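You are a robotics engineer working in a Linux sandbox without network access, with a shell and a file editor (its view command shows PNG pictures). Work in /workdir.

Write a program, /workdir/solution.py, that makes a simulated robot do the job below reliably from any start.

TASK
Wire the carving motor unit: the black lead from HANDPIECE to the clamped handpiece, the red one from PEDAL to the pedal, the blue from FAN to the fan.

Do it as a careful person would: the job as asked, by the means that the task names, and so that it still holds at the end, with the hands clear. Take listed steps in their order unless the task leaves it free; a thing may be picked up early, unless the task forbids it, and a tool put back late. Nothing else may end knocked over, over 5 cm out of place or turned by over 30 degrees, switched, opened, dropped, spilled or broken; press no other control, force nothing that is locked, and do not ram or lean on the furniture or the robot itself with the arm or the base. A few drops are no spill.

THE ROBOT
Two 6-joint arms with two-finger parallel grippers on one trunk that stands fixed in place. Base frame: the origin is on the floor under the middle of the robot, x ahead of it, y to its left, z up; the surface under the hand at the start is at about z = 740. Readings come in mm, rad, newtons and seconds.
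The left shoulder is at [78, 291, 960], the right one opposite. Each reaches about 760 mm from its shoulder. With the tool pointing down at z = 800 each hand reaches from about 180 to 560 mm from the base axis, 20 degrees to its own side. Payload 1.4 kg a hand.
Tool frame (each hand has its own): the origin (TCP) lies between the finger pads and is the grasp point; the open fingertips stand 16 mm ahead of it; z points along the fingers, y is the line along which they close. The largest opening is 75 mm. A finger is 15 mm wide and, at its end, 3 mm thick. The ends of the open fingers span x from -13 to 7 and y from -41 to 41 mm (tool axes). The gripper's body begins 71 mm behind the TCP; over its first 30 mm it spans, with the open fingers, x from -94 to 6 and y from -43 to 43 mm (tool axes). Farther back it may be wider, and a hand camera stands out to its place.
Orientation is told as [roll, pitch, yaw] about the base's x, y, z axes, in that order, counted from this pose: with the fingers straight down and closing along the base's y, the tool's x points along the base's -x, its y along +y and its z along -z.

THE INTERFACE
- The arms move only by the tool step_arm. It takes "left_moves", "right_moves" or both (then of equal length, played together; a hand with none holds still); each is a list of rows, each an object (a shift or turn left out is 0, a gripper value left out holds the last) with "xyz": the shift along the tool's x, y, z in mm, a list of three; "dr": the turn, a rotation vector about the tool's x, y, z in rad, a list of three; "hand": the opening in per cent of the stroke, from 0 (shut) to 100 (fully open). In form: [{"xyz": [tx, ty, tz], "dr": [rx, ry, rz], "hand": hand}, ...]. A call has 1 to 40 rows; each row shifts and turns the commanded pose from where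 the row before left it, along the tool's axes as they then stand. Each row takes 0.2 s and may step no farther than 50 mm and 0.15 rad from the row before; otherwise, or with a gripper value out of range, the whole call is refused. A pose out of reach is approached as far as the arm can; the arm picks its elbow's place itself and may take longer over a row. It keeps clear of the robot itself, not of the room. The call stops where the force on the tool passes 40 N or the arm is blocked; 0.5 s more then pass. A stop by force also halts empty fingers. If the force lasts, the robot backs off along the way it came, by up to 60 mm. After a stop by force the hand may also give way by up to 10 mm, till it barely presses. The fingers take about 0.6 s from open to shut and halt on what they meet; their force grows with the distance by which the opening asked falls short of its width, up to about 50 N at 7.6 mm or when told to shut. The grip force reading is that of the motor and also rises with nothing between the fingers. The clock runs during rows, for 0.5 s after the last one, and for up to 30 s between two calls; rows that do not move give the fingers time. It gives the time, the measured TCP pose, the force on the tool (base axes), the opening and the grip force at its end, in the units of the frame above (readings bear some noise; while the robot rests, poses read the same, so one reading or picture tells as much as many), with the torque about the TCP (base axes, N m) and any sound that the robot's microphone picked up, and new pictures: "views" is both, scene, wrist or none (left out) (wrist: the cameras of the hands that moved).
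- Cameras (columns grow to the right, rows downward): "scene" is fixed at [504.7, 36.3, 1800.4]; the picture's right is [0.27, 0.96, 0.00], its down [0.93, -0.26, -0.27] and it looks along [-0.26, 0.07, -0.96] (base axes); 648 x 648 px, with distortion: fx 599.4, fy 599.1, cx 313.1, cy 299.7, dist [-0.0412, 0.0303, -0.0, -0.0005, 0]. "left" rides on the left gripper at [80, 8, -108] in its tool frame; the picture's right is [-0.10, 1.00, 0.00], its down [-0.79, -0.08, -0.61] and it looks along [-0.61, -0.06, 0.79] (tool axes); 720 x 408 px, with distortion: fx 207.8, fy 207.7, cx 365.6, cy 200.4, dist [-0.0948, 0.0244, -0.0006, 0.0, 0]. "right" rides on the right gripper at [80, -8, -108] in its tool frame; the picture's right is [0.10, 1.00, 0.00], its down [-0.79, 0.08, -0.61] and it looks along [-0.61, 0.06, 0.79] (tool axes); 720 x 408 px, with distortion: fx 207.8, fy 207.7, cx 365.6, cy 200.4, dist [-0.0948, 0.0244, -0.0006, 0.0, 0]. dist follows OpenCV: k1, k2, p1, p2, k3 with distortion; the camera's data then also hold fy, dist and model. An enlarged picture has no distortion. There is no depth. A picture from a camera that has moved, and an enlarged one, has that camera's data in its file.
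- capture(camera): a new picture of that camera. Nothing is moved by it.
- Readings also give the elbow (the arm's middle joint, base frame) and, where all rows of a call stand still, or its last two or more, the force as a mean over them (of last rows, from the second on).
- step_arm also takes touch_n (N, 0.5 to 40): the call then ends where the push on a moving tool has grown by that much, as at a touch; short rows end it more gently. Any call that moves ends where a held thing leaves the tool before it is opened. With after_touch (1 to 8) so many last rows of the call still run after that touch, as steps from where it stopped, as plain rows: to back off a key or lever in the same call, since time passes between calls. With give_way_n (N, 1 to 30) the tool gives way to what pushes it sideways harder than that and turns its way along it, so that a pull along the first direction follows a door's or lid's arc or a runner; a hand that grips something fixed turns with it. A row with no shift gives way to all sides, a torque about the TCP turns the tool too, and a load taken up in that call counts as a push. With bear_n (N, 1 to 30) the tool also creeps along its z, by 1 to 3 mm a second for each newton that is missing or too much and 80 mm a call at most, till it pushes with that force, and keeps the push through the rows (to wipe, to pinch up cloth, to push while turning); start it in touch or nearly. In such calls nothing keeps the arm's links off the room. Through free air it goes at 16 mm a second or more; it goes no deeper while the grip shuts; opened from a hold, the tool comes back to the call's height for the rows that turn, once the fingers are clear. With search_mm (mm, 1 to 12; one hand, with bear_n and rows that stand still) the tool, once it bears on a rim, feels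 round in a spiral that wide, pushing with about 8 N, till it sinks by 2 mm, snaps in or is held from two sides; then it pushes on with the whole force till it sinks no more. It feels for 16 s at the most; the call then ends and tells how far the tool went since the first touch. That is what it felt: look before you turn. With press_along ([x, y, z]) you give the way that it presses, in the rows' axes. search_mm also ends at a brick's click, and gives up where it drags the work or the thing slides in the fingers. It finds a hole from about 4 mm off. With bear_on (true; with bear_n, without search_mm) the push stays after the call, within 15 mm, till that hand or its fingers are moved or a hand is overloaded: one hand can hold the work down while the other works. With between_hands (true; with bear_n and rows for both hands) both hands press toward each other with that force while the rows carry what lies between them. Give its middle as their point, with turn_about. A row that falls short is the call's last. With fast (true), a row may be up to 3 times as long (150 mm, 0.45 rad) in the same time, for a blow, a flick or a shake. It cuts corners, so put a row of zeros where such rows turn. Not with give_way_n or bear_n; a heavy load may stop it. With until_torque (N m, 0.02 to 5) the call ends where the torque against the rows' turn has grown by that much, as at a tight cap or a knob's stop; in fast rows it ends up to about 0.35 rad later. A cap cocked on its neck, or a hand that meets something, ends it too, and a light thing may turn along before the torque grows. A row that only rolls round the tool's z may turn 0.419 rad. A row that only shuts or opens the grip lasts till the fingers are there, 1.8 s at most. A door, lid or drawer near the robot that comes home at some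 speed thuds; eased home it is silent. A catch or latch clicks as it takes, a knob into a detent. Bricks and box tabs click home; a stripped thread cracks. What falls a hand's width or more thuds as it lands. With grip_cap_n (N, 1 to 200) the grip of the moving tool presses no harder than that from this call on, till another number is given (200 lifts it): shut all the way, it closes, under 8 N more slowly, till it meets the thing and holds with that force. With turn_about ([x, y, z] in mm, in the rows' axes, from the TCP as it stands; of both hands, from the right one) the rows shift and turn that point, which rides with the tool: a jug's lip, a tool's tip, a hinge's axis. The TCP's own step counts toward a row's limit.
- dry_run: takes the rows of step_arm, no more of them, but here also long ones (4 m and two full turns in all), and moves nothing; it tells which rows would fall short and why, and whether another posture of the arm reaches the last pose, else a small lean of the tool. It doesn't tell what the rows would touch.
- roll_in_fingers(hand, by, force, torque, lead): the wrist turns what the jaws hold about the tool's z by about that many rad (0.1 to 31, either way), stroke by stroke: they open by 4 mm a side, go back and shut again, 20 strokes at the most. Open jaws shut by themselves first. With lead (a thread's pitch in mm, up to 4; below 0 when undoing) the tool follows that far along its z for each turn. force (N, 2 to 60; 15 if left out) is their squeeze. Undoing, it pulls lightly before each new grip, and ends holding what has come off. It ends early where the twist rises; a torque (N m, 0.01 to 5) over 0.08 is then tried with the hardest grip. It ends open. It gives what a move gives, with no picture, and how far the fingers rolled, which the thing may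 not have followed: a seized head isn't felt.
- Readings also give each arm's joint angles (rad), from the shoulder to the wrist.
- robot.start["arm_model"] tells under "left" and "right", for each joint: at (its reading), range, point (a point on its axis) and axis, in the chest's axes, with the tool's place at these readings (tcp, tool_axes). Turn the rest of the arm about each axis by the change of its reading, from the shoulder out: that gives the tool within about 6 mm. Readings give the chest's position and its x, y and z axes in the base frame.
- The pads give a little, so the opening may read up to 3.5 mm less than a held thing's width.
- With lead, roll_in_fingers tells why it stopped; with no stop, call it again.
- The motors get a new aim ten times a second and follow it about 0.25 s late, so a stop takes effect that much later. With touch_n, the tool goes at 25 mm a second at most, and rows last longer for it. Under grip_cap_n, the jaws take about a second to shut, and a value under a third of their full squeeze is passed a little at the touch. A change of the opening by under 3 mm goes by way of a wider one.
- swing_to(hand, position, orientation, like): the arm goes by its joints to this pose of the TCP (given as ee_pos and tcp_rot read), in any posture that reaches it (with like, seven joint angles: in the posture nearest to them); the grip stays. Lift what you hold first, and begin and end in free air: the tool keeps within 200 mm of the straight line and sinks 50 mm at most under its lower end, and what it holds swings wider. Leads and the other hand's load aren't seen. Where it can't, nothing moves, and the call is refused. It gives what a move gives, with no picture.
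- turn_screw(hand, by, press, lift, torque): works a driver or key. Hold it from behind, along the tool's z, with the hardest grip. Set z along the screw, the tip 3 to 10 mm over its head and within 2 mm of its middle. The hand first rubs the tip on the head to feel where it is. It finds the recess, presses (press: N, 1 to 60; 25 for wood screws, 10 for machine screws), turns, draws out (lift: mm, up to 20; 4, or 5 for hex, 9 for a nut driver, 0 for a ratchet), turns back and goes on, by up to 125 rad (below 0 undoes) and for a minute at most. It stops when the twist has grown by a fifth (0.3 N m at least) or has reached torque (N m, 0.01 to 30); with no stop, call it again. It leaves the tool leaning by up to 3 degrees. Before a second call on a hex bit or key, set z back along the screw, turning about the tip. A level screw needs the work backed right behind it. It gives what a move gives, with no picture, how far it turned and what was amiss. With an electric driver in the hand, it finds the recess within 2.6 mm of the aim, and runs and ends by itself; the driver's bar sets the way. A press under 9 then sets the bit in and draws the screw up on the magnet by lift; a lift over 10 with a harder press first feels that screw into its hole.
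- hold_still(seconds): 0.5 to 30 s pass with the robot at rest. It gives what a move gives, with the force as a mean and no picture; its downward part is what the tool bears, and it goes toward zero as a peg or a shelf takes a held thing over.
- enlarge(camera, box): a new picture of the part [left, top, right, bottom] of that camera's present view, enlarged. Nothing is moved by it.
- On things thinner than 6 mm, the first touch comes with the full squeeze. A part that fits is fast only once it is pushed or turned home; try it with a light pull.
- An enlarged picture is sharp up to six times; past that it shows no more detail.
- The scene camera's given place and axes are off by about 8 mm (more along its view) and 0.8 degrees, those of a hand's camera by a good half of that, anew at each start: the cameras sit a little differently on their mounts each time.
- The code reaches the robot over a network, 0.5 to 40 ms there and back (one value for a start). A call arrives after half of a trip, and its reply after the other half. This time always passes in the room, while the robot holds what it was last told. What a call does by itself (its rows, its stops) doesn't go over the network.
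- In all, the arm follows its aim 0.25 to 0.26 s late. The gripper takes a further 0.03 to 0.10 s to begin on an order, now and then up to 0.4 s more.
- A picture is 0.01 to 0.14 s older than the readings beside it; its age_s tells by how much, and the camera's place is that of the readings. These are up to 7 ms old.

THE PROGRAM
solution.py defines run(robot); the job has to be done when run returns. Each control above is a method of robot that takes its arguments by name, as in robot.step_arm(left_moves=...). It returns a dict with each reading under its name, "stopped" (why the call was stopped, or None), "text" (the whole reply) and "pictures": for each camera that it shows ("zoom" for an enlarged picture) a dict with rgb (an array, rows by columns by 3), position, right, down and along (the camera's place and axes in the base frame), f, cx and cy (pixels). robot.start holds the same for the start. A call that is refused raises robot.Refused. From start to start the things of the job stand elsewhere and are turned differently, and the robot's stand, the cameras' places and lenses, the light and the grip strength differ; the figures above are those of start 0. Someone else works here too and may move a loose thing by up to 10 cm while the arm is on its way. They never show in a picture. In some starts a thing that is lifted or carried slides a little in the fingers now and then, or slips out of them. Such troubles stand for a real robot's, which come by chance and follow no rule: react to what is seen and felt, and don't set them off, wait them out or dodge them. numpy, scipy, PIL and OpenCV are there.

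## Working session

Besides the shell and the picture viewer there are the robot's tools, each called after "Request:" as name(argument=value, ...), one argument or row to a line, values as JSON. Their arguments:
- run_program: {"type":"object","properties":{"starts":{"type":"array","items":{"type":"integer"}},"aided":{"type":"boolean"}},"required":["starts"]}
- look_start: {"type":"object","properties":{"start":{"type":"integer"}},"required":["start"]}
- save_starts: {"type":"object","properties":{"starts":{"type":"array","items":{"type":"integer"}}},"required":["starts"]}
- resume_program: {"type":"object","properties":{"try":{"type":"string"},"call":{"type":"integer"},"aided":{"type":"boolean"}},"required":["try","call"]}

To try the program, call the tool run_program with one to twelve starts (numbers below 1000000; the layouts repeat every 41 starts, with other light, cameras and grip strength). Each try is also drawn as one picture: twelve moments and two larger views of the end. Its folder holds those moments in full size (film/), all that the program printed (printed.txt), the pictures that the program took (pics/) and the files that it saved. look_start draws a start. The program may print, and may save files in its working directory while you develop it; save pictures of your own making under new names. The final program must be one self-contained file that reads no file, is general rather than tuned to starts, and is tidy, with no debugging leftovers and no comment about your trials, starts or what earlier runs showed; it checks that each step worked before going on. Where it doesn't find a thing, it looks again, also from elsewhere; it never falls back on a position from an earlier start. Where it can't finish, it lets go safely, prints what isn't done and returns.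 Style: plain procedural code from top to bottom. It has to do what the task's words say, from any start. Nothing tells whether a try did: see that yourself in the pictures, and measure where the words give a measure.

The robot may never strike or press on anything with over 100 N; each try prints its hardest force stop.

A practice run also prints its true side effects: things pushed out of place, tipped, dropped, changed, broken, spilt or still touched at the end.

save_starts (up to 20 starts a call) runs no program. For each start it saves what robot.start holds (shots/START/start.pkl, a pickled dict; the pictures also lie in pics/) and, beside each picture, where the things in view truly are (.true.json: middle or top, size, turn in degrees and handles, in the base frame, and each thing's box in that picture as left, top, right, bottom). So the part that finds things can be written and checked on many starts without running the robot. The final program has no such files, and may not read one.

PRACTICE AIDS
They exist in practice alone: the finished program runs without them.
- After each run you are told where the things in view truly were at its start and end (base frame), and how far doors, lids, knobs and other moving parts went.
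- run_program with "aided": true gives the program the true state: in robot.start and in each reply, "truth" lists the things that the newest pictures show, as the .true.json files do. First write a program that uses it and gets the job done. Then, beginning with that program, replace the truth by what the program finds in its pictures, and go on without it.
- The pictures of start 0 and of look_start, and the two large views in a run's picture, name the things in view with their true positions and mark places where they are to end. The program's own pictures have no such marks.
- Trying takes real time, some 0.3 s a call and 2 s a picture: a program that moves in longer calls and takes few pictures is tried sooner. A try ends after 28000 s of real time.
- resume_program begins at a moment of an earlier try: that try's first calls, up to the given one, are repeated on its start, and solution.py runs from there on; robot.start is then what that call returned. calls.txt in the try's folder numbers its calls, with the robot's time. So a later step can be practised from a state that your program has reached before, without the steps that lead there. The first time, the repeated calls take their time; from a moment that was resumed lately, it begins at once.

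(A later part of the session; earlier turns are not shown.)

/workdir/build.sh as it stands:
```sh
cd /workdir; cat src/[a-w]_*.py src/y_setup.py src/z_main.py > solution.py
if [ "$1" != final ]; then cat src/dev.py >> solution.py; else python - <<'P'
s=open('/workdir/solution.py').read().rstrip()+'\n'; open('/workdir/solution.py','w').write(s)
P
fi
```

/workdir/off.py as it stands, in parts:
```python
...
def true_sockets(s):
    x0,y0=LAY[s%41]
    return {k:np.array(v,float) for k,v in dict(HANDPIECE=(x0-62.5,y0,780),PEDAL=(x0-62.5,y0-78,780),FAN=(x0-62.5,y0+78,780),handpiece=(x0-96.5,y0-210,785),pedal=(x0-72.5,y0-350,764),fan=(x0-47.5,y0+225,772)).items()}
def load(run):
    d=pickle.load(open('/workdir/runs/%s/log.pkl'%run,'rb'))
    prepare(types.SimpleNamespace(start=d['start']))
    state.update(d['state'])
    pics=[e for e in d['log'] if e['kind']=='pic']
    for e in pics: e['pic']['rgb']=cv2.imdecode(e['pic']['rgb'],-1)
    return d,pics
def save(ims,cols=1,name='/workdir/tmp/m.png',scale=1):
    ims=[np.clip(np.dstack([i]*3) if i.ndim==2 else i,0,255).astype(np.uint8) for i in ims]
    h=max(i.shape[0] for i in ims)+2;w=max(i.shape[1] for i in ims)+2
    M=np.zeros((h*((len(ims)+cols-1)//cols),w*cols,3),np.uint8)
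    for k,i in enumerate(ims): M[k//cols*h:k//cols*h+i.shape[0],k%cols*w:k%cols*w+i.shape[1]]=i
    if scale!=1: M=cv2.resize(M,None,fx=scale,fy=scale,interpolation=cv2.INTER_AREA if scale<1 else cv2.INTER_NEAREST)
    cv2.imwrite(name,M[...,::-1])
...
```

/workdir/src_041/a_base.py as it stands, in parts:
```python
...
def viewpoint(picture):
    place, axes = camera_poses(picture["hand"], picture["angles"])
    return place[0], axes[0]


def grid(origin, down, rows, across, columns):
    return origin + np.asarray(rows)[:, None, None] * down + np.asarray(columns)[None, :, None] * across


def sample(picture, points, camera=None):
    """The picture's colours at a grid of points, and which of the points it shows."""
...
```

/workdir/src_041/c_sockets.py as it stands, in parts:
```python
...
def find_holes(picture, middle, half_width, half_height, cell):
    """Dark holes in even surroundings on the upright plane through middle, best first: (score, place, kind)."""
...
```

View /workdir/tmp/m.png

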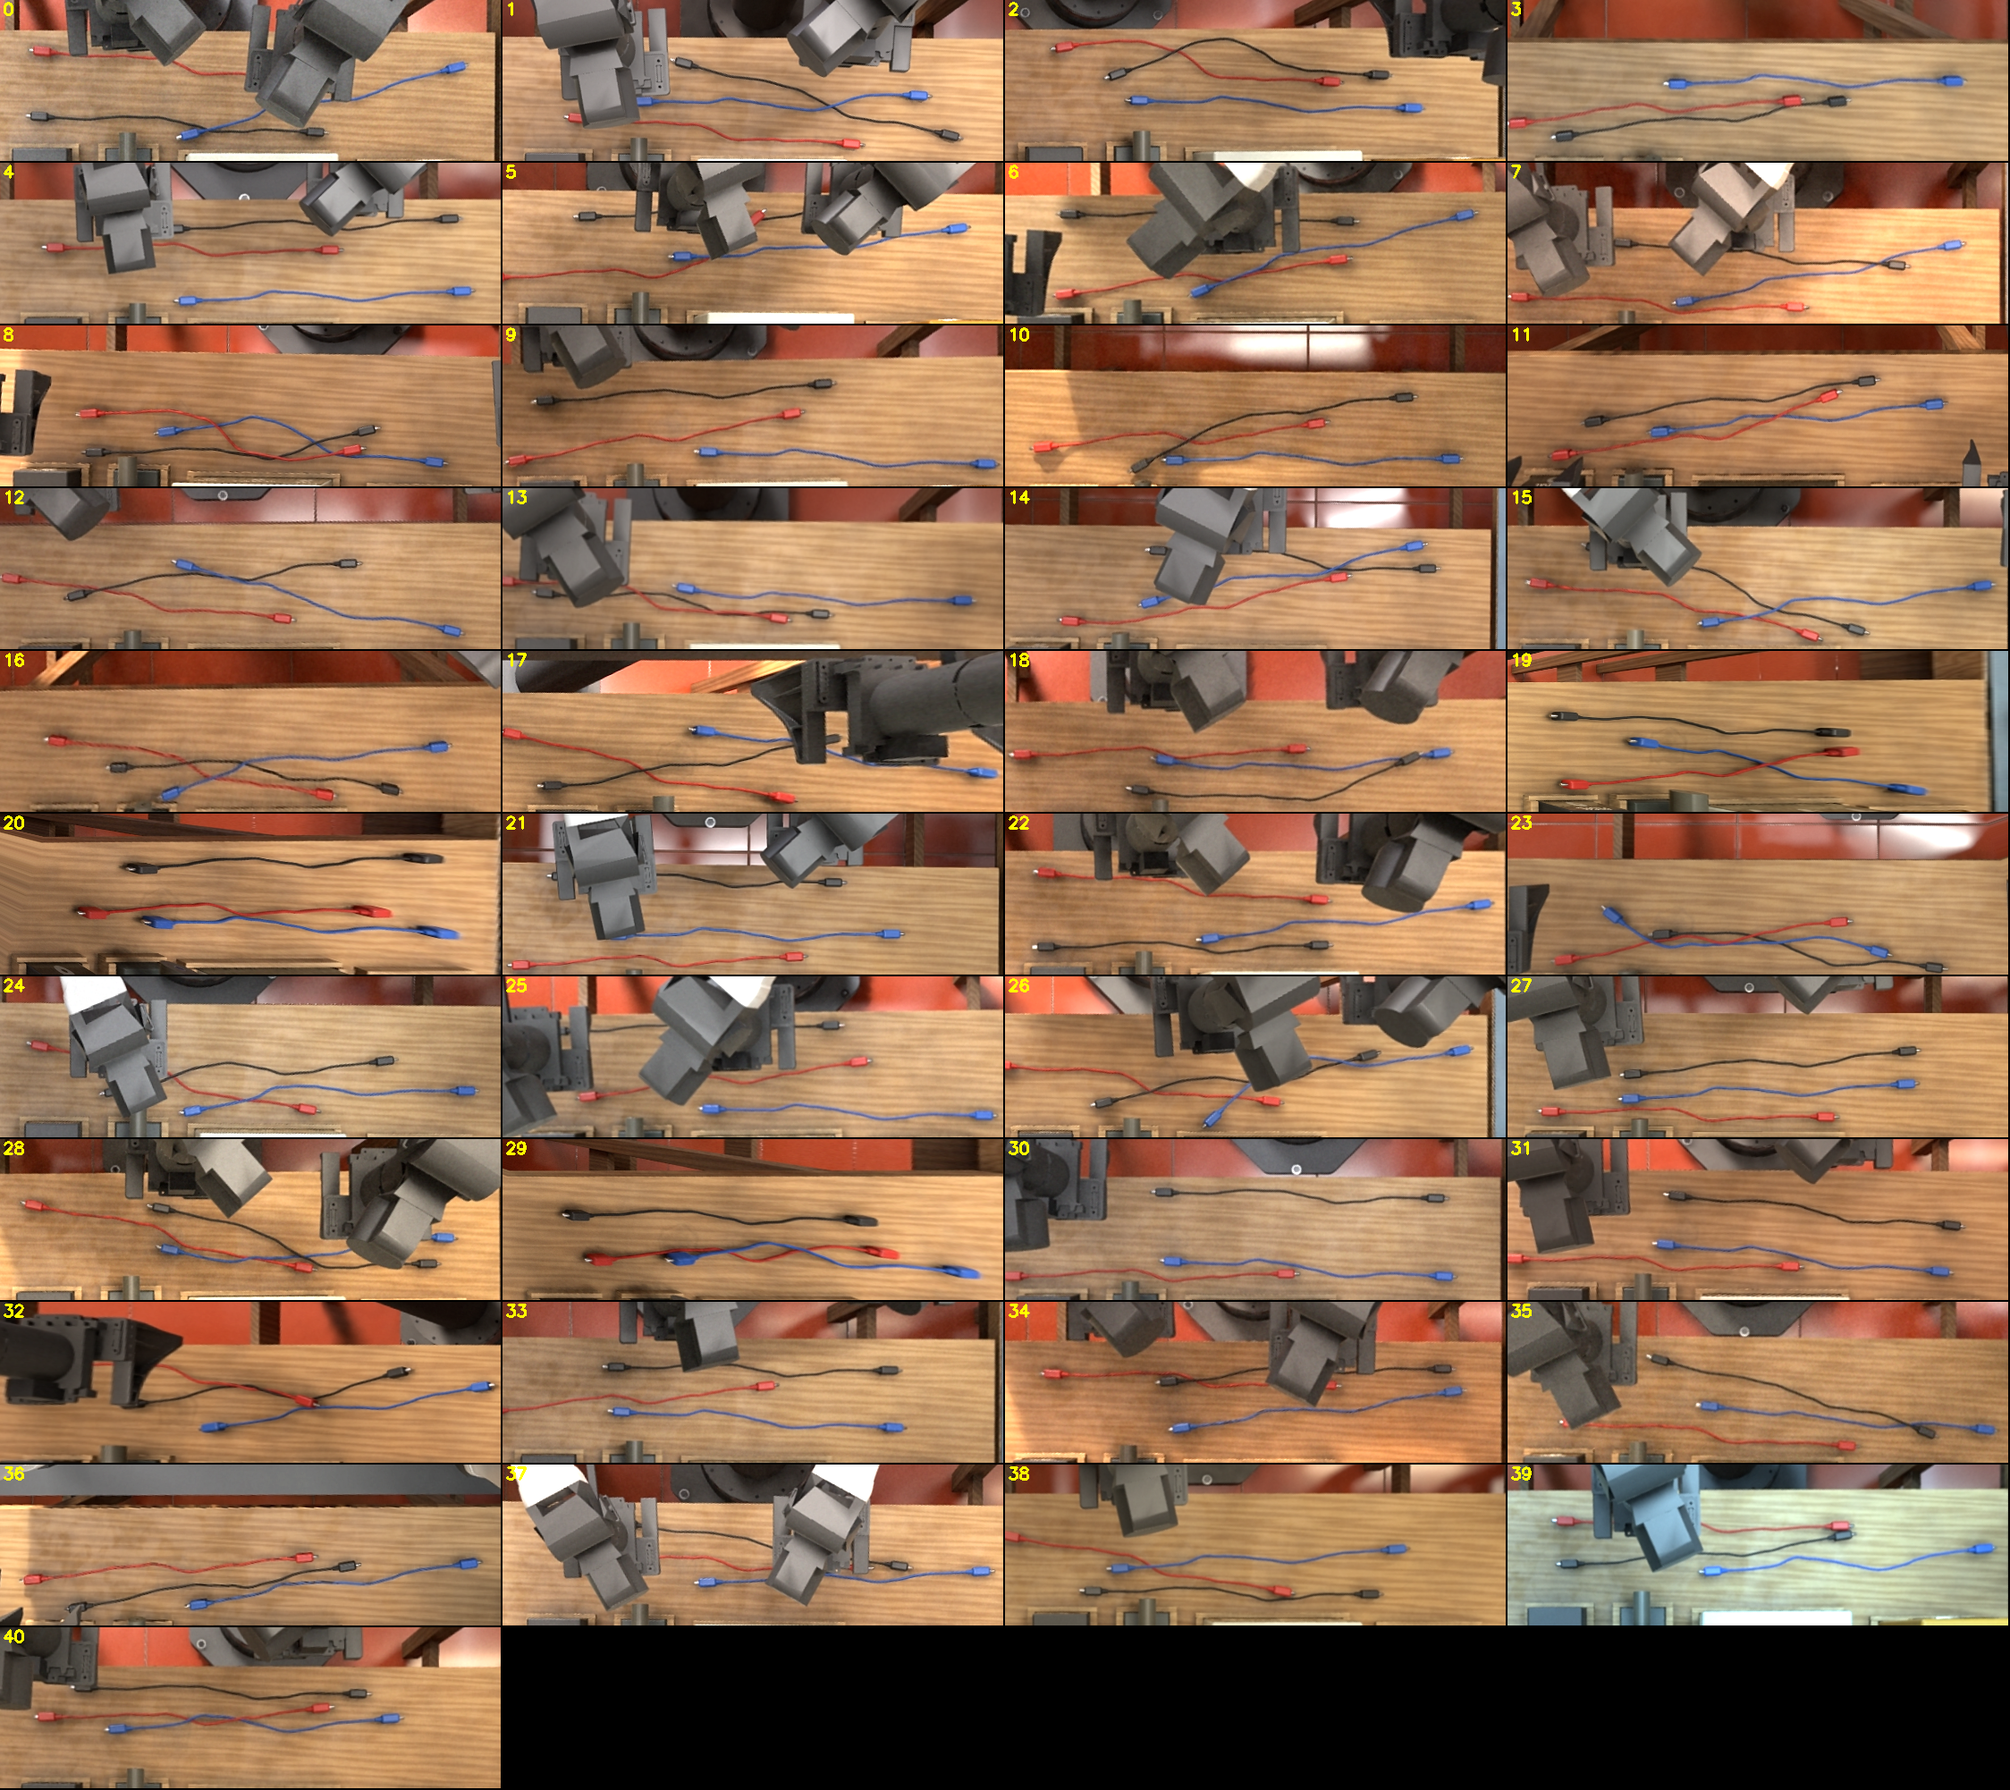

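```bash
cd /workdir && cat src/x_collect.py; cat mkcache.py sv.sh svtest.py; cat t44.py; cat ed.py; cat src/inject.py; cat src/x_resume.py; cat bx.sh; cat chk.py
```

```text
def run(robot):
    prepare(robot)
    for hand in SIDE: park(hand)
    for hand,side in SIDE.items():
        travel(hand,np.array([330.,side*130,BENCH+240]),attitude(55),gap=STROKE); note_fingertips(hand)
        travel(hand,np.array([300.,side*80,BENCH+160]),attitude(35,-side*80),gap=20); note_edges(hand)
        for y in (30,190,350):
            travel(hand,np.array([310.,side*y,BENCH+160]),attitude(38)); note_edges(hand)
            shoot(hand,corners([480,side*y,BENCH+40],[100,150,30]))
        travel(hand,np.array([310.,side*380,BENCH+170]),attitude(22,side*65)); note_edges(hand)
        park(hand); note_edges(hand)
    calibrate((0.08,0.05,0.03,0.015,0.005,0))
    c=robot.known['clamped handpiece']['centre']
    x0,y0=c[0]+17,c[1]+210
    for hand,side in SIDE.items():
        print(hand,state['errors'][hand]/np.r_[[np.pi/180]*6,1,1,1,[np.pi/180]*6,1,1,1],len(state['tips'][hand]),(state['lag'][hand]*1000).round().tolist())
        y=y0-30+side*205
        travel(hand,np.array([x0-218.,y,BENCH+235]),attitude(15,side*5)); note_edges(hand)
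        shoot(hand,corners([x0-170,y,BENCH],[110,260,0]))
        park(hand)
exec(open('off.py').read())
import os
os.makedirs('svc',exist_ok=True)
runs=sorted(r.split('/')[1] for r in glob.glob('runs/*/log.pkl') if int(r.split('/')[1][:3])>=16)
k,n=int(sys.argv[1]),int(sys.argv[2])
for run in runs[k::n]:
    if os.path.exists('svc/%s.pkl'%run): continue
    try:
        d,pics=load(run)
        sv=[e for e in pics if e['by']=='survey_sockets'][:6]
        if len(sv)<6: print(run,'few'); continue
        final=copy.deepcopy(state['errors']); fs=copy.deepcopy(state['sockets'])
        for h in SIDE:
            state['edges'][h]=state['edges'][h][:6]; state['touches'][h]=[]; state['errors'][h]=np.zeros(18); state['sightings'][h]=[]
        state['sockets']={}
        calibrate((0.08, 0.05, 0.03, 0.015, 0.005, 0))
        others=[e for e in pics if e['by'] in('sight_socket','map_bench')]
        for e in others+sv: e['pic']['rgb']=cv2.imencode('.png',e['pic']['rgb'])[1]
        pickle.dump(dict(state={k:state[k] for k in('model','errors','mount')},pics=[e['pic'] for e in sv],others=others),open('svc/%s.pkl'%run,'wb'))
    except Exception as ex: print(run,repr(ex))
cd /workdir; (OMP_NUM_THREADS=1 python svtest.py 0 2 $1 > tmp/a0.txt & OMP_NUM_THREADS=1 python svtest.py 1 2 $1 > tmp/a1.txt; wait); sort tmp/a0.txt tmp/a1.txt > tmp/new.txt
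python - <<'P'
import re,numpy as np
rows=[]
for l in open('/workdir/tmp/new.txt'):
    b=np.array(re.search(r'\[([\d ]+)\]',l).group(1).split(),int); rows.append(b)
    if 'FAIL' in l or b.min()<7 or '(' in l: print(l[:200].rstrip())
rows=np.array(rows); print(len(rows),'min',rows.min(0),'p10',np.percentile(rows,10,axis=0),'median',np.median(rows,0))
P
exec(open('off.py').read())
cv2.setNumThreads(1)
if len(sys.argv)>3: exec(open(sys.argv[3]).read())
k,n=int(sys.argv[1]),int(sys.argv[2])
for f in sorted(glob.glob('svc/*.pkl'))[k::n]:
    d=pickle.load(open(f,'rb')); state.clear(); state.update(d['state'])
    s=int(f.split('start')[1][:-4]); T=true_sockets(s)
    for p in d['pics']: p['rgb']=cv2.imdecode(p['rgb'],-1)
    holes=[h for p in d['pics'] for h in sweep_for_sockets(p)]
    named=name_sockets(holes)
    def which(h):
        eye=viewpoint(h[3])[0]; r=unit(h[1]-eye)
        dist={k:np.linalg.norm(np.cross(r,v-eye)) for k,v in T.items()}
        k=min(dist,key=dist.get); return k if dist[k]<25 else None
    ok=named is not None and all(which(h)==k for k,g in named.items() for h in g)
    kind=lambda k: k if k in('fan','handpiece') else 'ring'
    best=[max([h[0] for h in holes if which(h)==k],default=0) for k in T]
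    cnt=[sum(which(h)==k for h in holes) for k in T]
    wrong=[(which(h),h[2],round(float(h[0]),1)) for h in holes if which(h) and kind(which(h))!=h[2]]
    false=[(h[2],round(float(h[0]),1),h[1].round().astype(int).tolist()) for h in holes if not which(h)]
    print(f[4:-4],'OK' if ok else 'FAIL',np.array(best).round().astype(int),sum(cnt),wrong or '',false or '',flush=True)
exec(open('off.py').read())
d,pics=load(sys.argv[1]); ims=[]
print({h:np.degrees(state['errors'][h][:6]) for h in SIDE})
for e in [e for e in pics if e['by']=='survey_sockets'][:6]:
    print(e['n'],[(round(float(h[0]),1),h[1].round().astype(int).tolist(),h[2]) for h in sweep_for_sockets(e['pic'])])
    ims.append(cv2.resize(e['pic']['rgb'],(446,253),interpolation=cv2.INTER_AREA))
save(ims,3)
def sub(f,a,b,n=1):
    s=open(f).read(); assert a in s,(f,a); open(f,'w').write(s.replace(a,b) if n==0 else s.replace(a,b,n))
def between(f,a,b,new):
    s=open(f).read(); i=s.index(a); j=s.index(b,i) if b else len(s); open(f,'w').write(s[:i]+new+s[j:])
A,B,C,D,E,F,S,M=['/workdir/src/%s.py'%n for n in 'a_base b_calib c_sockets d_plugs e_plan f_handle y_setup z_main'.split()]

# dev only: drop the held plug once, part of the way through a carrying move
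_rng = np.random.default_rng()
_INJ = dict(at=int(_rng.integers(0, 20)), n=0)
_step0 = step
def step(hand, rows, **options):
    stack = [x.name for x in _tb.extract_stack()]
    if holds_plug(hand) and 'command' in stack and len(rows) > 8 and {'hoist', 'sight_socket'} & set(stack):
        _INJ['n'] += 1
        if _INJ['n'] == _INJ['at'] + 1:
            k = int(_rng.integers(2, len(rows) - 2))
            _step0(hand, rows[:k] + [dict(r, hand=45) for r in rows[k:k + 2]], **options)
            print('DROP #%d' % state['robot'].n, [s for s in stack if s in ('hoist', 'sight_socket')], tool_pose(hand)[0], len(state['plugged']))
            _step0(hand, [{}] * 3 + [{'hand': 0}, {}, {}])
            state['aim'][hand], state['aim_known'][hand], state['command'][hand] = read_pose(hand), False, state['angles'][hand]
            return False
    return _step0(hand, rows, **options)
import pickle, types
np.set_printoptions(precision=0, suppress=True, linewidth=200)
def restore(robot, run, n):
    d = pickle.load(open('/workdir/runs/%s/log.pkl' % run, 'rb'))
    prepare(types.SimpleNamespace(start=d['start']))
    state.update(d['state']); state['robot'] = robot; state.update(failed=[], laid=[])
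    for e in d['log']:
        if e['n'] > n: break
        if e['kind'] == 'pic': state.update(sockets=e['sockets'], plugged=e['plugged'])
        elif e['kind'] == 'call': state.update(errors=e['errors'], command=e['command'])
    for hand in SIDE:
        t, a, _, _ = chain(hand, state['command'][hand], np.zeros(18)); state['aim'][hand] = t[0], a[0]; state['aim_known'][hand] = True
    note(robot.start)
    lens = d['start']['pictures']['scene']; ax = np.array([lens['right'], lens['down'], lens['along']]).T
    low, high = state['bench']
    px = to_pixels(lens, (corners(np.r_[(low + high) / 2, 740], np.r_[(high - low) / 2, 0]) - lens['position']) @ ax)
    c = px.mean(0); h = min(323, np.ptp(px, axis=0).max() / 2)
    c = np.clip(c, h, 648 - h); FILM['box'] = [int(v) for v in np.r_[c - h, c + h]]
FILM = dict(n=0, every=0, ims=[], colour='blue')
def frame(tag=''):
    r = state['robot'].enlarge(camera='scene', box=FILM['box']); p = r['pictures']['zoom']
    low, high = state['bench']
    g = grid(np.array([low[0] + 300, high[1] + 110, 745]), -X, np.arange(0, 420, 1.8), -Y, np.arange(0, 930, 1.8))
    im = sample(p, g, (np.array(p['position']), np.array([p['right'], p['down'], p['along']]).T))[0]
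    im = np.ascontiguousarray((255 * (im / 240).clip(0, 1) ** .8).astype(np.uint8))
    cv2.putText(im, '%d %s' % (len(FILM['ims']), tag), (3, 14), 0, .5, (255, 255, 0), 1)
    print(len(FILM['ims']), tag, [np.array(t['centre']) for t in r.get('truth', []) if t['name'] == FILM['colour'] + ' plug'], state['sounds'][-12:])
    FILM['ims'].append(im); ims = FILM['ims'] + [im * 0] * (-len(FILM['ims']) % 3)
    cv2.imwrite('/workdir/tmp/film.png' if False else 'strip.png', np.vstack([np.hstack(ims[k:k + 3]) for k in range(0, len(ims), 3)])[..., ::-1])
_step = step
def step(hand, rows, **options):
    if not FILM['every']: return _step(hand, rows, **options)
    ok = True
    for k in range(0, len(rows), FILM['every']):
        ok &= _step(hand, rows[k:k + FILM['every']], **options); frame(str(tool_pose(hand)[0]))
    return ok
cd /workdir; cat src/[a-w]_*.py src/y_setup.py src/z_main.py src/x_resume.py src/x_exp.py > solution.py
# chk.py RUN : per start: sounds, stops, shifts, failed picks, loose plugs' nearest approach to the front edge, landing errors
import sys,re
exec(open('off.py').read())
for r in sorted(glob.glob('runs/%s_*'%sys.argv[1])):
    s=int(r.split('start')[1]); T=open(r+'/trace.txt').read(); d=pickle.load(open(r+'/log.pkl','rb')); edge=d['state']['bench'][0][0]
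    M=[e for e in d['log'] if e['kind']=='pic' and e['by']=='map_bench']; line=''
    for k in range(1,len(M)//2):
        P=[(c,p) for e in M[2*k:2*k+2] for c,p in true_plugs(e['truth'] or []) if not set(LEADS[c])&set(e['plugged'])]
        if P: line+=' '+'/'.join('%s%d'%(c[-1],min(p[0] for cc,p in P if cc==c)-edge) for c in ('red','blue') if any(cc==c for cc,_ in P))
    land=[]
    for n,name,v in re.findall(r'#(\d+) t=\d+ landing_spot\((\w+)\) -> \[(.*?)\]',T):
        v=np.array(v.split(),float); nx=[e for e in M if e['n']>int(n)][:2]
        P=[p for e in nx for c,p in true_plugs(e['truth'] or []) if name in LEADS[c] and p[2]<758]
        land.append('%s%s'%(name[0],min((p-v for p in P),key=np.linalg.norm)[:2].round().astype(int) if P else '?'))
    print(s,s%41,'maps',len(M)//2,'shift',T.count('plan_shift'),'miss',T.count('pick() -> None'),'nopress',len(re.findall(r'press_home.*False',T)),{w:T.count(w) for w in ('pop','thud','unplug','out of reach','touch') if w in T} or '',line,' '.join(land))
```

```bash
cd /workdir && sh build.sh && echo "ROUNDS = 4" >> solution.py
```

```text
(no output)
```

Request:
run_program(
  starts=[36,40,32,81,77,122,73,70],
  aided=true,
)

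```text
start 36: the program ran to its end; ended at 101 s after 78 calls; force stops 0; side effects: none; picture: runs/042_start36/film.png
truly, at the start (base frame, mm): red lead middle [302.0, -156.0, 743.0]; red plug middle [284.0, 74.0, 747.0], turned 9.0 degrees; red plug middle [320.0, -385.0, 747.0], turned 26.0 degrees; blue lead middle [328.0, 123.0, 743.0]; blue plug middle [294.0, 350.0, 747.0], turned 111.0 degrees; blue plug middle [362.0, -105.0, 747.0], turned 127.0 degrees; black lead middle [333.0, -82.0, 743.0]; black plug middle [299.0, 146.0, 747.0], turned 101.0 degrees; black plug middle [367.0, -309.0, 747.0], turned 45.0 degrees; gold ball burr middle [275.0, 495.0, 770.0], turned -90.0 degrees; blue taper burr middle [275.0, 535.0, 771.0], turned -90.0 degrees; collet spindle middle [275.0, 575.0, 789.0], turned -90.0 degrees; dust fan middle [479.0, 270.0, 837.0], turned -90.0 degrees; burr block middle [275.0, 535.0, 750.0], turned -90.0 degrees; clamped handpiece middle [454.0, -200.0, 772.0], turned -90.0 degrees; speed pedal middle [466.0, -340.0, 765.0], turned -90.0 degrees
truly, at the end (base frame, mm): red lead middle [302.0, -156.0, 743.0]; red plug middle [284.0, 74.0, 747.0], turned 9.0 degrees; red plug middle [320.0, -385.0, 747.0], turned 26.0 degrees; blue lead middle [328.0, 123.0, 743.0]; blue plug middle [294.0, 350.0, 747.0], turned 111.0 degrees; blue plug middle [362.0, -105.0, 747.0], turned 127.0 degrees; black lead middle [333.0, -82.0, 743.0]; black plug middle [299.0, 146.0, 747.0], turned 101.0 degrees; black plug middle [367.0, -309.0, 747.0], turned 45.0 degrees; gold ball burr middle [275.0, 495.0, 770.0], turned -90.0 degrees; burr block middle [275.0, 535.0, 750.0], turned -90.0 degrees; dust fan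 middle [479.0, 270.0, 837.0], turned -90.0 degrees; speed pedal middle [466.0, -340.0, 765.0], turned -90.0 degrees; carving tool leaflet middle [469.0, 680.0, 873.0], turned -90.0 degrees; clamped handpiece middle [454.0, -200.0, 772.0], turned -90.0 degrees; drive coupling middle [50.0, 580.0, 750.0], turned -90.0 degrees
The six sockets were not all found.
Not done: the black lead is not in the socket HANDPIECE.
Not done: the black lead is not in the socket handpiece.
Not done: the red lead is not in the socket PEDAL.
Not done: the red lead is not in the socket pedal.
Not done: the blue lead is not in the socket FAN.
Not done: the blue lead is not in the socket fan.
t=101 maps 0 presses [0, 0, 0, 0, 0, 0]
real 167 s, cpu 12 s, pics 44

start 40: the program ran to its end; ended at 388 s after 204 calls; force stops 0; side effects: none; picture: runs/042_start40/film.png
truly, at the start (base frame, mm): red lead middle [386.0, -175.0, 744.0]; red plug middle [372.0, 53.0, 747.0], turned -103.0 degrees; red plug middle [388.0, -405.0, 747.0], turned 10.0 degrees; blue lead middle [398.0, -59.0, 743.0]; blue plug middle [389.0, 169.0, 747.0], turned -66.0 degrees; blue plug middle [408.0, -286.0, 747.0], turned -72.0 degrees; black lead middle [343.0, -114.0, 743.0]; black plug middle [347.0, 115.0, 747.0], turned 92.0 degrees; black plug middle [339.0, -344.0, 747.0], turned 36.0 degrees; clamped handpiece middle [555.0, -250.0, 772.0], turned -90.0 degrees; speed pedal middle [567.0, -390.0, 765.0], turned -90.0 degrees; carving motor unit middle [572.0, -40.0, 800.0], turned -90.0 degrees; dust fan middle [579.0, 220.0, 837.0], turned -90.0 degrees
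truly, at the end (base frame, mm): red lead middle [386.0, -255.0, 760.0]; red plug middle [494.0, -118.0, 781.0], turned -172.0 degrees; red plug middle [485.0, -390.0, 763.0], turned -179.0 degrees; blue lead middle [409.0, -377.0, 743.0]; blue plug middle [396.0, -201.0, 747.0], turned 0.0 degrees; blue plug middle [444.0, -321.0, 747.0], turned -3.0 degrees; black lead middle [365.0, -143.0, 761.0]; black plug middle [493.0, -39.0, 780.0], turned -92.0 degrees; black plug middle [461.0, -250.0, 785.0], turned 178.0 degrees; ribbed lock ring middle [220.0, 450.0, 755.0], turned -90.0 degrees; gold ball burr middle [375.0, 445.0, 770.0], turned -90.0 degrees; blue taper burr middle [375.0, 485.0, 771.0], turned -90.0 degrees; collet spindle middle [375.0, 525.0, 789.0], turned -90.0 degrees; burr block middle [375.0, 485.0, 750.0], turned -90.0 degrees; speed pedal middle [568.0, -390.0, 765.0], turned -90.0 degrees; dust fan middle [579.0, 220.0, 837.0], turned -90.0 degrees
Not done: the blue lead is not in the socket FAN.
Not done: the blue lead is not in the socket fan.
t=388 maps 5 presses [1, 1, 1, 1, 0, 0]
real 793 s, cpu 18 s, pics 46

start 32: the program ran to its end; ended at 447 s after 269 calls; force stops 0; side effects: none; picture: runs/042_start32/film.png
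truly, at the start (base frame, mm): red lead middle [304.0, -91.0, 744.0]; red plug middle [349.0, 134.0, 752.0], turned 10.0 degrees; red plug middle [280.0, -319.0, 747.0], turned 145.0 degrees; blue lead middle [358.0, 199.0, 743.0]; blue plug middle [323.0, 427.0, 747.0], turned 97.0 degrees; blue plug middle [393.0, -28.0, 747.0], turned 115.0 degrees; black lead middle [331.0, 61.0, 743.0]; black plug middle [299.0, 284.0, 747.0], turned -173.0 degrees; black plug middle [353.0, -164.0, 747.0], turned -79.0 degrees; carving motor unit middle [521.0, 60.0, 800.0], turned -90.0 degrees; clamped handpiece middle [505.0, -150.0, 772.0], turned -90.0 degrees; dust fan middle [529.0, 320.0, 837.0], turned -90.0 degrees; speed pedal middle [517.0, -290.0, 765.0], turned -90.0 degrees
truly, at the end (base frame, mm): red lead middle [247.0, 73.0, 596.0]; red plug middle [328.0, 81.0, 750.0], turned -89.0 degrees; red plug middle [245.0, 72.0, 370.0], turned 147.0 degrees; blue lead middle [346.0, 198.0, 743.0]; blue plug middle [323.0, 426.0, 747.0], turned 137.0 degrees; blue plug middle [388.0, -25.0, 747.0], turned 148.0 degrees; black lead middle [305.0, -40.0, 752.0]; black plug middle [412.0, 104.0, 748.0], turned -64.0 degrees; black plug middle [411.0, -150.0, 785.0], turned 170.0 degrees; gold ball burr middle [325.0, 545.0, 770.0], turned -90.0 degrees; blue taper burr middle [325.0, 585.0, 771.0], turned -90.0 degrees; ribbed lock ring middle [170.0, 550.0, 755.0], turned -90.0 degrees; burr block middle [325.0, 585.0, 750.0], turned -90.0 degrees; collet spindle middle [325.0, 625.0, 789.0], turned -90.0 degrees; dust fan middle [529.0, 320.0, 837.0], turned -90.0 degrees; drive coupling middle [100.0, 630.0, 750.0], turned -90.0 degrees
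Not done: the black lead is not in the socket HANDPIECE.
Not done: the red lead is not in the socket PEDAL.
Not done: the red lead is not in the socket pedal.
Not done: the blue lead is not in the socket FAN.
Not done: the blue lead is not in the socket fan.
t=447 maps 5 presses [6, 1, 0, 0, 0, 0]
real 1013 s, cpu 29 s, pics 51

start 81: the program ran to its end; ended at 103 s after 81 calls; force stops 0; side effects: none; picture: runs/042_start81/film.png
truly, at the start (base frame, mm): red lead middle [386.0, -176.0, 744.0]; red plug middle [372.0, 53.0, 747.0], turned -103.0 degrees; red plug middle [388.0, -405.0, 747.0], turned 10.0 degrees; blue lead middle [398.0, -59.0, 743.0]; blue plug middle [389.0, 169.0, 747.0], turned -66.0 degrees; blue plug middle [408.0, -286.0, 747.0], turned -72.0 degrees; black lead middle [343.0, -115.0, 743.0]; black plug middle [347.0, 115.0, 747.0], turned 92.0 degrees; black plug middle [339.0, -344.0, 747.0], turned 36.0 degrees; gold ball burr middle [375.0, 445.0, 770.0], turned -90.0 degrees; blue taper burr middle [375.0, 485.0, 771.0], turned -90.0 degrees; ribbed lock ring middle [220.0, 450.0, 755.0], turned -90.0 degrees; burr block middle [375.0, 485.0, 750.0], turned -90.0 degrees; collet spindle middle [375.0, 525.0, 789.0], turned -90.0 degrees; dust fan middle [579.0, 220.0, 837.0], turned -90.0 degrees; nose tip middle [250.0, 525.0, 745.0], turned -90.0 degrees
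truly, at the end (base frame, mm): red lead middle [386.0, -176.0, 744.0]; red plug middle [372.0, 53.0, 747.0], turned -103.0 degrees; red plug middle [388.0, -405.0, 747.0], turned 10.0 degrees; blue lead middle [398.0, -59.0, 743.0]; blue plug middle [389.0, 169.0, 747.0], turned -66.0 degrees; blue plug middle [408.0, -286.0, 747.0], turned -72.0 degrees; black lead middle [343.0, -115.0, 743.0]; black plug middle [347.0, 115.0, 747.0], turned 92.0 degrees; black plug middle [339.0, -344.0, 747.0], turned 36.0 degrees; ribbed lock ring middle [220.0, 450.0, 755.0], turned -90.0 degrees; gold ball burr middle [375.0, 445.0, 770.0], turned -90.0 degrees; blue taper burr middle [375.0, 485.0, 771.0], turned -90.0 degrees; nose tip middle [250.0, 525.0, 745.0], turned -90.0 degrees; collet spindle middle [375.0, 525.0, 789.0], turned -90.0 degrees; burr block middle [375.0, 485.0, 750.0], turned -90.0 degrees; speed pedal middle [566.0, -390.0, 765.0], turned -90.0 degrees
The six sockets were not all found.
Not done: the black lead is not in the socket HANDPIECE.
Not done: the black lead is not in the socket handpiece.
Not done: the red lead is not in the socket PEDAL.
Not done: the red lead is not in the socket pedal.
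Not done: the blue lead is not in the socket FAN.
Not done: the blue lead is not in the socket fan.
t=103 maps 0 presses [0, 0, 0, 0, 0, 0]
real 175 s, cpu 14 s, pics 44

start 77: the program ran to its end; ended at 257 s after 128 calls; force stops 0; side effects: none; picture: runs/042_start77/film.png
truly, at the start (base frame, mm): red lead middle [302.0, -156.0, 743.0]; red plug middle [284.0, 74.0, 747.0], turned 9.0 degrees; red plug middle [320.0, -385.0, 747.0], turned 26.0 degrees; blue lead middle [328.0, 123.0, 743.0]; blue plug middle [294.0, 350.0, 747.0], turned 111.0 degrees; blue plug middle [362.0, -105.0, 747.0], turned 127.0 degrees; black lead middle [333.0, -82.0, 743.0]; black plug middle [299.0, 146.0, 747.0], turned 101.0 degrees; black plug middle [367.0, -309.0, 747.0], turned 45.0 degrees; clamped handpiece middle [454.0, -200.0, 772.0], turned -90.0 degrees; carving motor unit middle [471.0, 10.0, 800.0], turned -90.0 degrees; speed pedal middle [466.0, -340.0, 765.0], turned -90.0 degrees; dust fan middle [479.0, 270.0, 837.0], turned -90.0 degrees
truly, at the end (base frame, mm): red lead middle [301.0, -156.0, 743.0]; red plug middle [284.0, 74.0, 747.0], turned 53.0 degrees; red plug middle [320.0, -385.0, 747.0], turned 76.0 degrees; blue lead middle [328.0, 123.0, 743.0]; blue plug middle [294.0, 350.0, 747.0], turned 86.0 degrees; blue plug middle [362.0, -105.0, 747.0], turned 105.0 degrees; black lead middle [247.0, -147.0, 759.0]; black plug middle [353.0, -45.0, 756.0], turned 21.0 degrees; black plug middle [361.0, -200.0, 785.0], turned 150.0 degrees; gold ball burr middle [275.0, 495.0, 770.0], turned -90.0 degrees; blue taper burr middle [275.0, 535.0, 771.0], turned -90.0 degrees; collet spindle middle [275.0, 575.0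, 789.0], turned -90.0 degrees; burr block middle [275.0, 535.0, 750.0], turned -90.0 degrees; dust fan middle [479.0, 270.0, 837.0], turned -90.0 degrees; speed pedal middle [466.0, -340.0, 765.0], turned -90.0 degrees; carving tool leaflet middle [469.0, 680.0, 873.0], turned -90.0 degrees
Not done: the black lead is not in the socket HANDPIECE.
Not done: the red lead is not in the socket PEDAL.
Not done: the red lead is not in the socket pedal.
Not done: the blue lead is not in the socket FAN.
Not done: the blue lead is not in the socket fan.
t=257 maps 5 presses [0, 1, 0, 0, 0, 0]
real 445 s, cpu 21 s, pics 41

start 122: the program ran to its end; ended at 419 s after 222 calls; force stops 0; side effects: none; picture: runs/042_start122/film.png
truly, at the start (base frame, mm): red lead middle [386.0, -176.0, 744.0]; red plug middle [372.0, 53.0, 747.0], turned -103.0 degrees; red plug middle [388.0, -405.0, 747.0], turned 10.0 degrees; blue lead middle [398.0, -59.0, 743.0]; blue plug middle [389.0, 169.0, 747.0], turned -66.0 degrees; blue plug middle [408.0, -286.0, 747.0], turned -72.0 degrees; black lead middle [343.0, -115.0, 743.0]; black plug middle [347.0, 115.0, 747.0], turned 92.0 degrees; black plug middle [339.0, -344.0, 747.0], turned 36.0 degrees; clamped handpiece middle [554.0, -250.0, 772.0], turned -90.0 degrees; carving motor unit middle [571.0, -40.0, 800.0], turned -90.0 degrees; speed pedal middle [566.0, -390.0, 765.0], turned -90.0 degrees; dust fan middle [579.0, 220.0, 837.0], turned -90.0 degrees
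truly, at the end (base frame, mm): red lead middle [385.0, -255.0, 760.0]; red plug middle [494.0, -118.0, 780.0], turned -176.0 degrees; red plug middle [484.0, -390.0, 763.0], turned -174.0 degrees; blue lead middle [428.0, -367.0, 746.0]; blue plug middle [385.0, -193.0, 748.0], turned 11.0 degrees; blue plug middle [446.0, -312.0, 747.0], turned 124.0 degrees; black lead middle [365.0, -144.0, 761.0]; black plug middle [494.0, -40.0, 780.0], turned -90.0 degrees; black plug middle [460.0, -249.0, 785.0], turned -177.0 degrees; ribbed lock ring middle [220.0, 450.0, 755.0], turned -90.0 degrees; gold ball burr middle [375.0, 445.0, 770.0], turned -90.0 degrees; blue taper burr middle [375.0, 485.0, 771.0], turned -90.0 degrees; collet spindle middle [375.0, 525.0, 789.0], turned -90.0 degrees; nose tip middle [250.0, 525.0, 745.0], turned -90.0 degrees; burr block middle [375.0, 485.0, 750.0], turned -90.0 degrees; speed pedal middle [567.0, -390.0, 765.0], turned -90.0 degrees
Not done: the blue lead is not in the socket FAN.
Not done: the blue lead is not in the socket fan.
t=419 maps 5 presses [1, 1, 1, 1, 0, 0]
real 832 s, cpu 20 s, pics 48

start 73: the program ran to its end; ended at 600 s after 351 calls; force stops 0; side effects: none; picture: runs/042_start73/film.png
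truly, at the start (base frame, mm): red lead middle [304.0, -91.0, 744.0]; red plug middle [349.0, 134.0, 752.0], turned 10.0 degrees; red plug middle [280.0, -319.0, 747.0], turned 145.0 degrees; blue lead middle [358.0, 199.0, 743.0]; blue plug middle [323.0, 427.0, 747.0], turned 97.0 degrees; blue plug middle [393.0, -28.0, 747.0], turned 115.0 degrees; black lead middle [331.0, 61.0, 743.0]; black plug middle [299.0, 284.0, 747.0], turned -173.0 degrees; black plug middle [353.0, -164.0, 747.0], turned -79.0 degrees; carving motor unit middle [521.0, 60.0, 800.0], turned -90.0 degrees; clamped handpiece middle [505.0, -150.0, 772.0], turned -90.0 degrees; dust fan middle [529.0, 320.0, 837.0], turned -90.0 degrees; speed pedal middle [517.0, -290.0, 765.0], turned -90.0 degrees
truly, at the end (base frame, mm): red lead middle [376.0, -71.0, 766.0]; red plug middle [368.0, -62.0, 751.0], turned 28.0 degrees; red plug middle [353.0, -260.0, 752.0], turned -17.0 degrees; blue lead middle [357.0, 199.0, 743.0]; blue plug middle [323.0, 427.0, 747.0], turned 103.0 degrees; blue plug middle [389.0, -29.0, 747.0], turned 93.0 degrees; black lead middle [377.0, -43.0, 772.0]; black plug middle [389.0, -89.0, 749.0], turned 121.0 degrees; black plug middle [404.0, -152.0, 791.0], turned 96.0 degrees; gold ball burr middle [325.0, 545.0, 770.0], turned -90.0 degrees; blue taper burr middle [325.0, 585.0, 771.0], turned -90.0 degrees; ribbed lock ring middle [170.0, 550.0, 755.0], turned -90.0 degrees; burr block middle [325.0, 585.0, 750.0], turned -90.0 degrees; collet spindle middle [325.0, 625.0, 789.0], turned -90.0 degrees; nose tip middle [200.0, 625.0, 745.0], turned -90.0 degrees; dust fan middle [529.0, 320.0, 837.0], turned -90.0 degrees
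Not done: the red lead is not in the socket PEDAL.
Not done: the red lead is not in the socket pedal.
Not done: the blue lead is not in the socket FAN.
Not done: the blue lead is not in the socket fan.
t=600 maps 5 presses [1, 1, 6, 0, 0, 0]
real 1801 s, cpu 32 s, pics 54

start 70: the program ran to its end; ended at 404 s after 212 calls; force stops 0; side effects: none; picture: runs/042_start70/film.png
truly, at the start (base frame, mm): red lead middle [376.0, -7.0, 743.0]; red plug middle [372.0, 221.0, 747.0], turned -48.0 degrees; red plug middle [385.0, -235.0, 747.0], turned -67.0 degrees; blue lead middle [382.0, 121.0, 745.0]; blue plug middle [404.0, 348.0, 747.0], turned -176.0 degrees; blue plug middle [382.0, -106.0, 749.0], turned 6.0 degrees; black lead middle [316.0, -43.0, 743.0]; black plug middle [320.0, 187.0, 747.0], turned 92.0 degrees; black plug middle [311.0, -272.0, 747.0], turned 36.0 degrees; clamped handpiece middle [505.0, -150.0, 772.0], turned -90.0 degrees; carving motor unit middle [521.0, 60.0, 800.0], turned -90.0 degrees; speed pedal middle [517.0, -290.0, 765.0], turned -90.0 degrees; dust fan middle [529.0, 320.0, 837.0], turned -90.0 degrees
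truly, at the end (base frame, mm): red lead middle [320.0, -186.0, 750.0]; red plug middle [432.0, -82.0, 749.0], turned 176.0 degrees; red plug middle [434.0, -290.0, 763.0], turned 151.0 degrees; blue lead middle [390.0, 118.0, 743.0]; blue plug middle [404.0, 348.0, 747.0], turned 82.0 degrees; blue plug middle [388.0, -111.0, 747.0], turned 113.0 degrees; black lead middle [315.0, -47.0, 761.0]; black plug middle [444.0, 60.0, 780.0], turned -91.0 degrees; black plug middle [411.0, -150.0, 785.0], turned 164.0 degrees; gold ball burr middle [325.0, 545.0, 770.0], turned -90.0 degrees; blue taper burr middle [325.0, 585.0, 771.0], turned -90.0 degrees; ribbed lock ring middle [170.0, 550.0, 755.0], turned -90.0 degrees; burr block middle [325.0, 585.0, 750.0], turned -90.0 degrees; collet spindle middle [325.0, 625.0, 789.0], turned -90.0 degrees; dust fan middle [529.0, 320.0, 837.0], turned -90.0 degrees; speed pedal middle [517.0, -290.0, 765.0], turned -90.0 degrees
Not done: the red lead is not in the socket PEDAL.
Not done: the blue lead is not in the socket FAN.
Not done: the blue lead is not in the socket fan.
t=404 maps 5 presses [1, 1, 0, 1, 0, 0]
real 759 s, cpu 22 s, pics 46
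```

```bash
cd /workdir; python t44.py 042_start36; python t44.py 042_start81
```

```text
{'left': array([ 0.2,  0.4,  0.4,  2.8,  0.3, -0.6]), 'right': array([ 0.2,  0.4,  0.4,  2.7, -1.8, -2.6])}
21 [(14.5, [417, 237, 772], 'fan'), (13.4, [410, 88, 775], 'ring'), (9.0, [410, 6, 775], 'ring'), (7.9, [410, -77, 775], 'ring')]
24 [(15.4, [417, 236, 772], 'fan'), (13.5, [411, 83, 775], 'ring'), (8.6, [411, 1, 775], 'ring')]
27 [(13.6, [415, 233, 773], 'fan')]
31 [(12.2, [409, 100, 775], 'ring'), (8.6, [409, 18, 775], 'ring'), (5.2, [409, -64, 775], 'ring')]
34 [(12.7, [376, -330, 775], 'ring'), (7.6, [409, 21, 775], 'ring'), (5.6, [409, -60, 775], 'ring')]
37 [(12.4, [378, -336, 775], 'ring')]
{'left': array([ 0.2, -0.5, -0.5, -3.8,  0.7,  2.3]), 'right': array([-0.3, -0.1, -0.1, -0.6, -1.7,  3.2])}
21 [(18.2, [546, 185, 773], 'fan'), (18.1, [546, 38, 775], 'ring'), (18.1, [546, -44, 775], 'ring'), (14.8, [547, -126, 775], 'ring'), (12.8, [501, -254, 786], 'handpiece')]
24 [(18.4, [545, -45, 775], 'ring'), (18.0, [547, 187, 773], 'fan'), (17.8, [545, 35, 775], 'ring')]
27 [(18.7, [546, 186, 773], 'fan'), (3.3, [368, 469, 786], 'handpiece')]
31 [(19.7, [537, -34, 773], 'fan'), (19.4, [537, 49, 773], 'fan'), (18.9, [535, 196, 772], 'fan'), (17.9, [486, -247, 786], 'handpiece'), (13.3, [538, -118, 772], 'fan')]
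34 [(19.4, [536, 57, 772], 'fan'), (19.2, [537, -26, 772], 'fan'), (17.5, [489, -376, 775], 'ring'), (13.1, [536, -109, 773], 'fan')]
37 [(17.5, [491, -384, 775], 'ring'), (14.2, [538, -96, 772], 'fan'), (8.3, [513, -234, 772], 'fan')]
```

View /workdir/tmp/m.png

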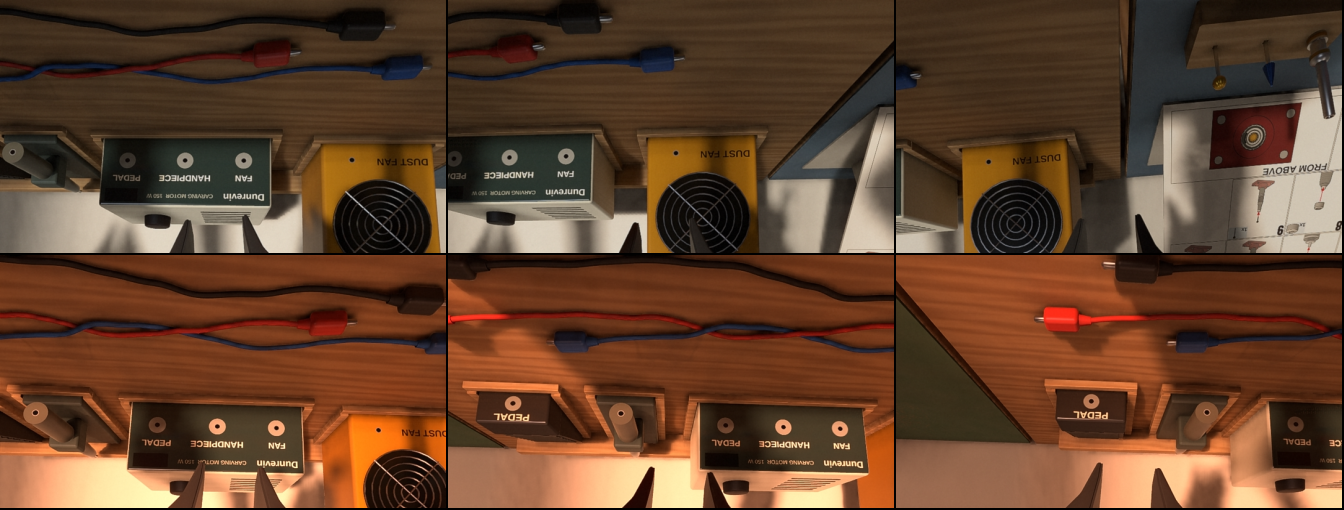

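```bash
cd /workdir && cat > t63.py <<'E'
exec(open('off.py').read())
ims=[]
for run in sys.argv[2:]:
    d,pics=load(run); T=true_sockets(int(run.split('start')[1]))[sys.argv[1]]
    for e in [e for e in pics if e['by'] in('survey_sockets','sight_socket')]:
        c,sh=sample(e['pic'],grid(T,-Z,np.arange(-25,25,.25),-Y,np.arange(-25,25,.25)))
        if sh[100,100]:
            c=np.ascontiguousarray(c*1.8); h=find_holes(e['pic'],T,20,20,0.35); eye=viewpoint(e['pic'])[0]
            cv2.putText(c,'%d %s'%(e['n'],[round(float(x[0]),1) for x in h[:2]]),(3,14),0,.5,(255,255,0),1); cv2.putText(c,str((T-eye).round().astype(int)),(3,194),0,.5,(255,255,0),1); ims.append(c)
save(ims,7)
E
python t63.py handpiece 042_start36 042_start77
```

```text
(no output)
```

View /workdir/tmp/m.png

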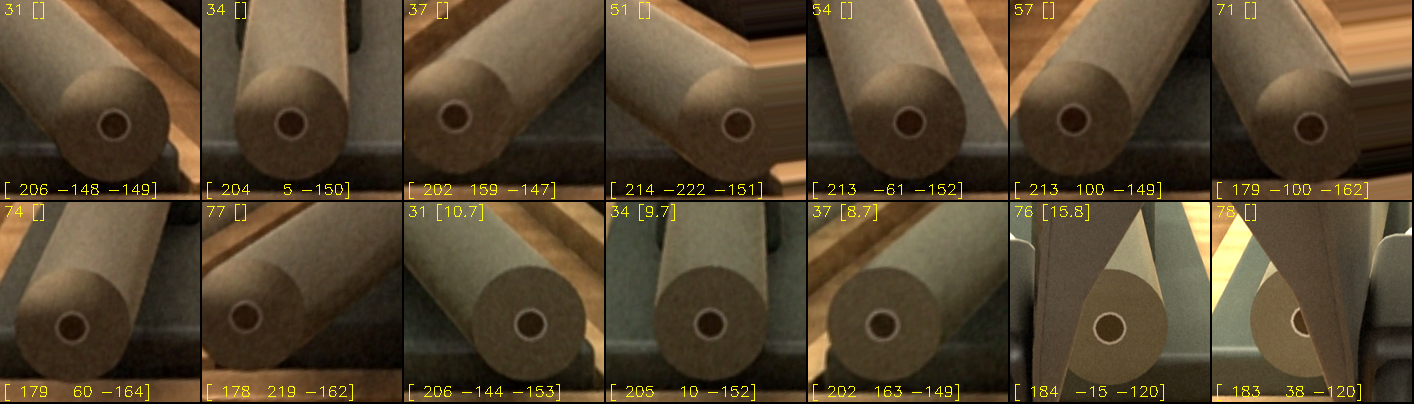

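```bash
cd /workdir && (python mkcache.py 0 2 & python mkcache.py 1 2; wait); ls svc | wc -l; time sh sv.sh
```

```text
130
025_start45 OK [15 14 15 11 14 17] 22  [('handpiece', 3.5, [343, 469, 786])]
030_start86 OK [14 14 14 13 14 15] 22  [('handpiece', 3.0, [344, 472, 787])]
030_start96 OK [13 14 13  6 11 13] 24
032_start127 OK [14 14 14  6 12 15] 21
035_start110 FAIL [17 18 17  8 16 18] 19  [('fan', 3.1, [451, 264, 772])]
035_start112 OK [15 15 16 12 16 17] 21  [('handpiece', 3.1, [355, 470, 786])]
035_start138 FAIL [19 19 16 21 19 18] 20  [('fan', 3.5, [433, 306, 772])]
036_start110 FAIL [17 18 17  8 16 18] 19  [('fan', 3.2, [451, 377, 772]), ('fan', 3.1, [452, 263, 772])]
036_start146 OK [16 17 17 11 16 17] 21  [('handpiece', 3.2, [342, 471, 786]), ('handpiece', 3.1, [342, 436, 786])]
037_start168 OK [14 13 13  7 13 15] 21  [('handpiece', 3.3, [458, 246, 786]), ('fan', 3.7, [530, 248, 771]), ('handpiece', 3.5, [461, 161, 785]), ('handpiece', 3.0, [460, 280, 786])]
037_start178 OK [14 14 15  6 12 14] 24
037_start194 OK [16 15 15  8 14 17] 21  [('handpiece', 3.5, [355, 467, 786])]
040_start168 OK [13 13 14  8 13 15] 21  [('fan', 3.9, [531, 248, 771]), ('fan', 3.9, [529, 245, 772]), ('handpiece', 3.9, [459, 278, 786]), ('handpiece', 3.1, [459, 159, 786])]
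040_start227 OK [16 16 16 10  5 15] 19
042_start122 OK [16 16 15 17 15 16] 23  [('handpiece', 3.1, [365, 467, 787])]
042_start36 FAIL [ 9  8 14  0 13 15] 15
042_start40 OK [15 15 14 11 15 15] 21  [('handpiece', 3.3, [366, 469, 786])]
042_start81 FAIL [20 15 19 22 18 19] 20 [('HANDPIECE', 'fan', 19.6), ('FAN', 'fan', 19.4), ('PEDAL', 'fan', 13.1), ('FAN', 'fan', 19.5), ('HANDPIECE', 'fan', 19.1), ('PEDAL', 'fan', 14.2), ('handpiece
130 min [ 9  8 13  0  5 13] p10 [14.  14.9 14.   7.9 12.  14. ] median [16. 16. 16. 13. 15. 16.]
real	4m32.643s
user	8m32.370s
sys	0m17.481s
```

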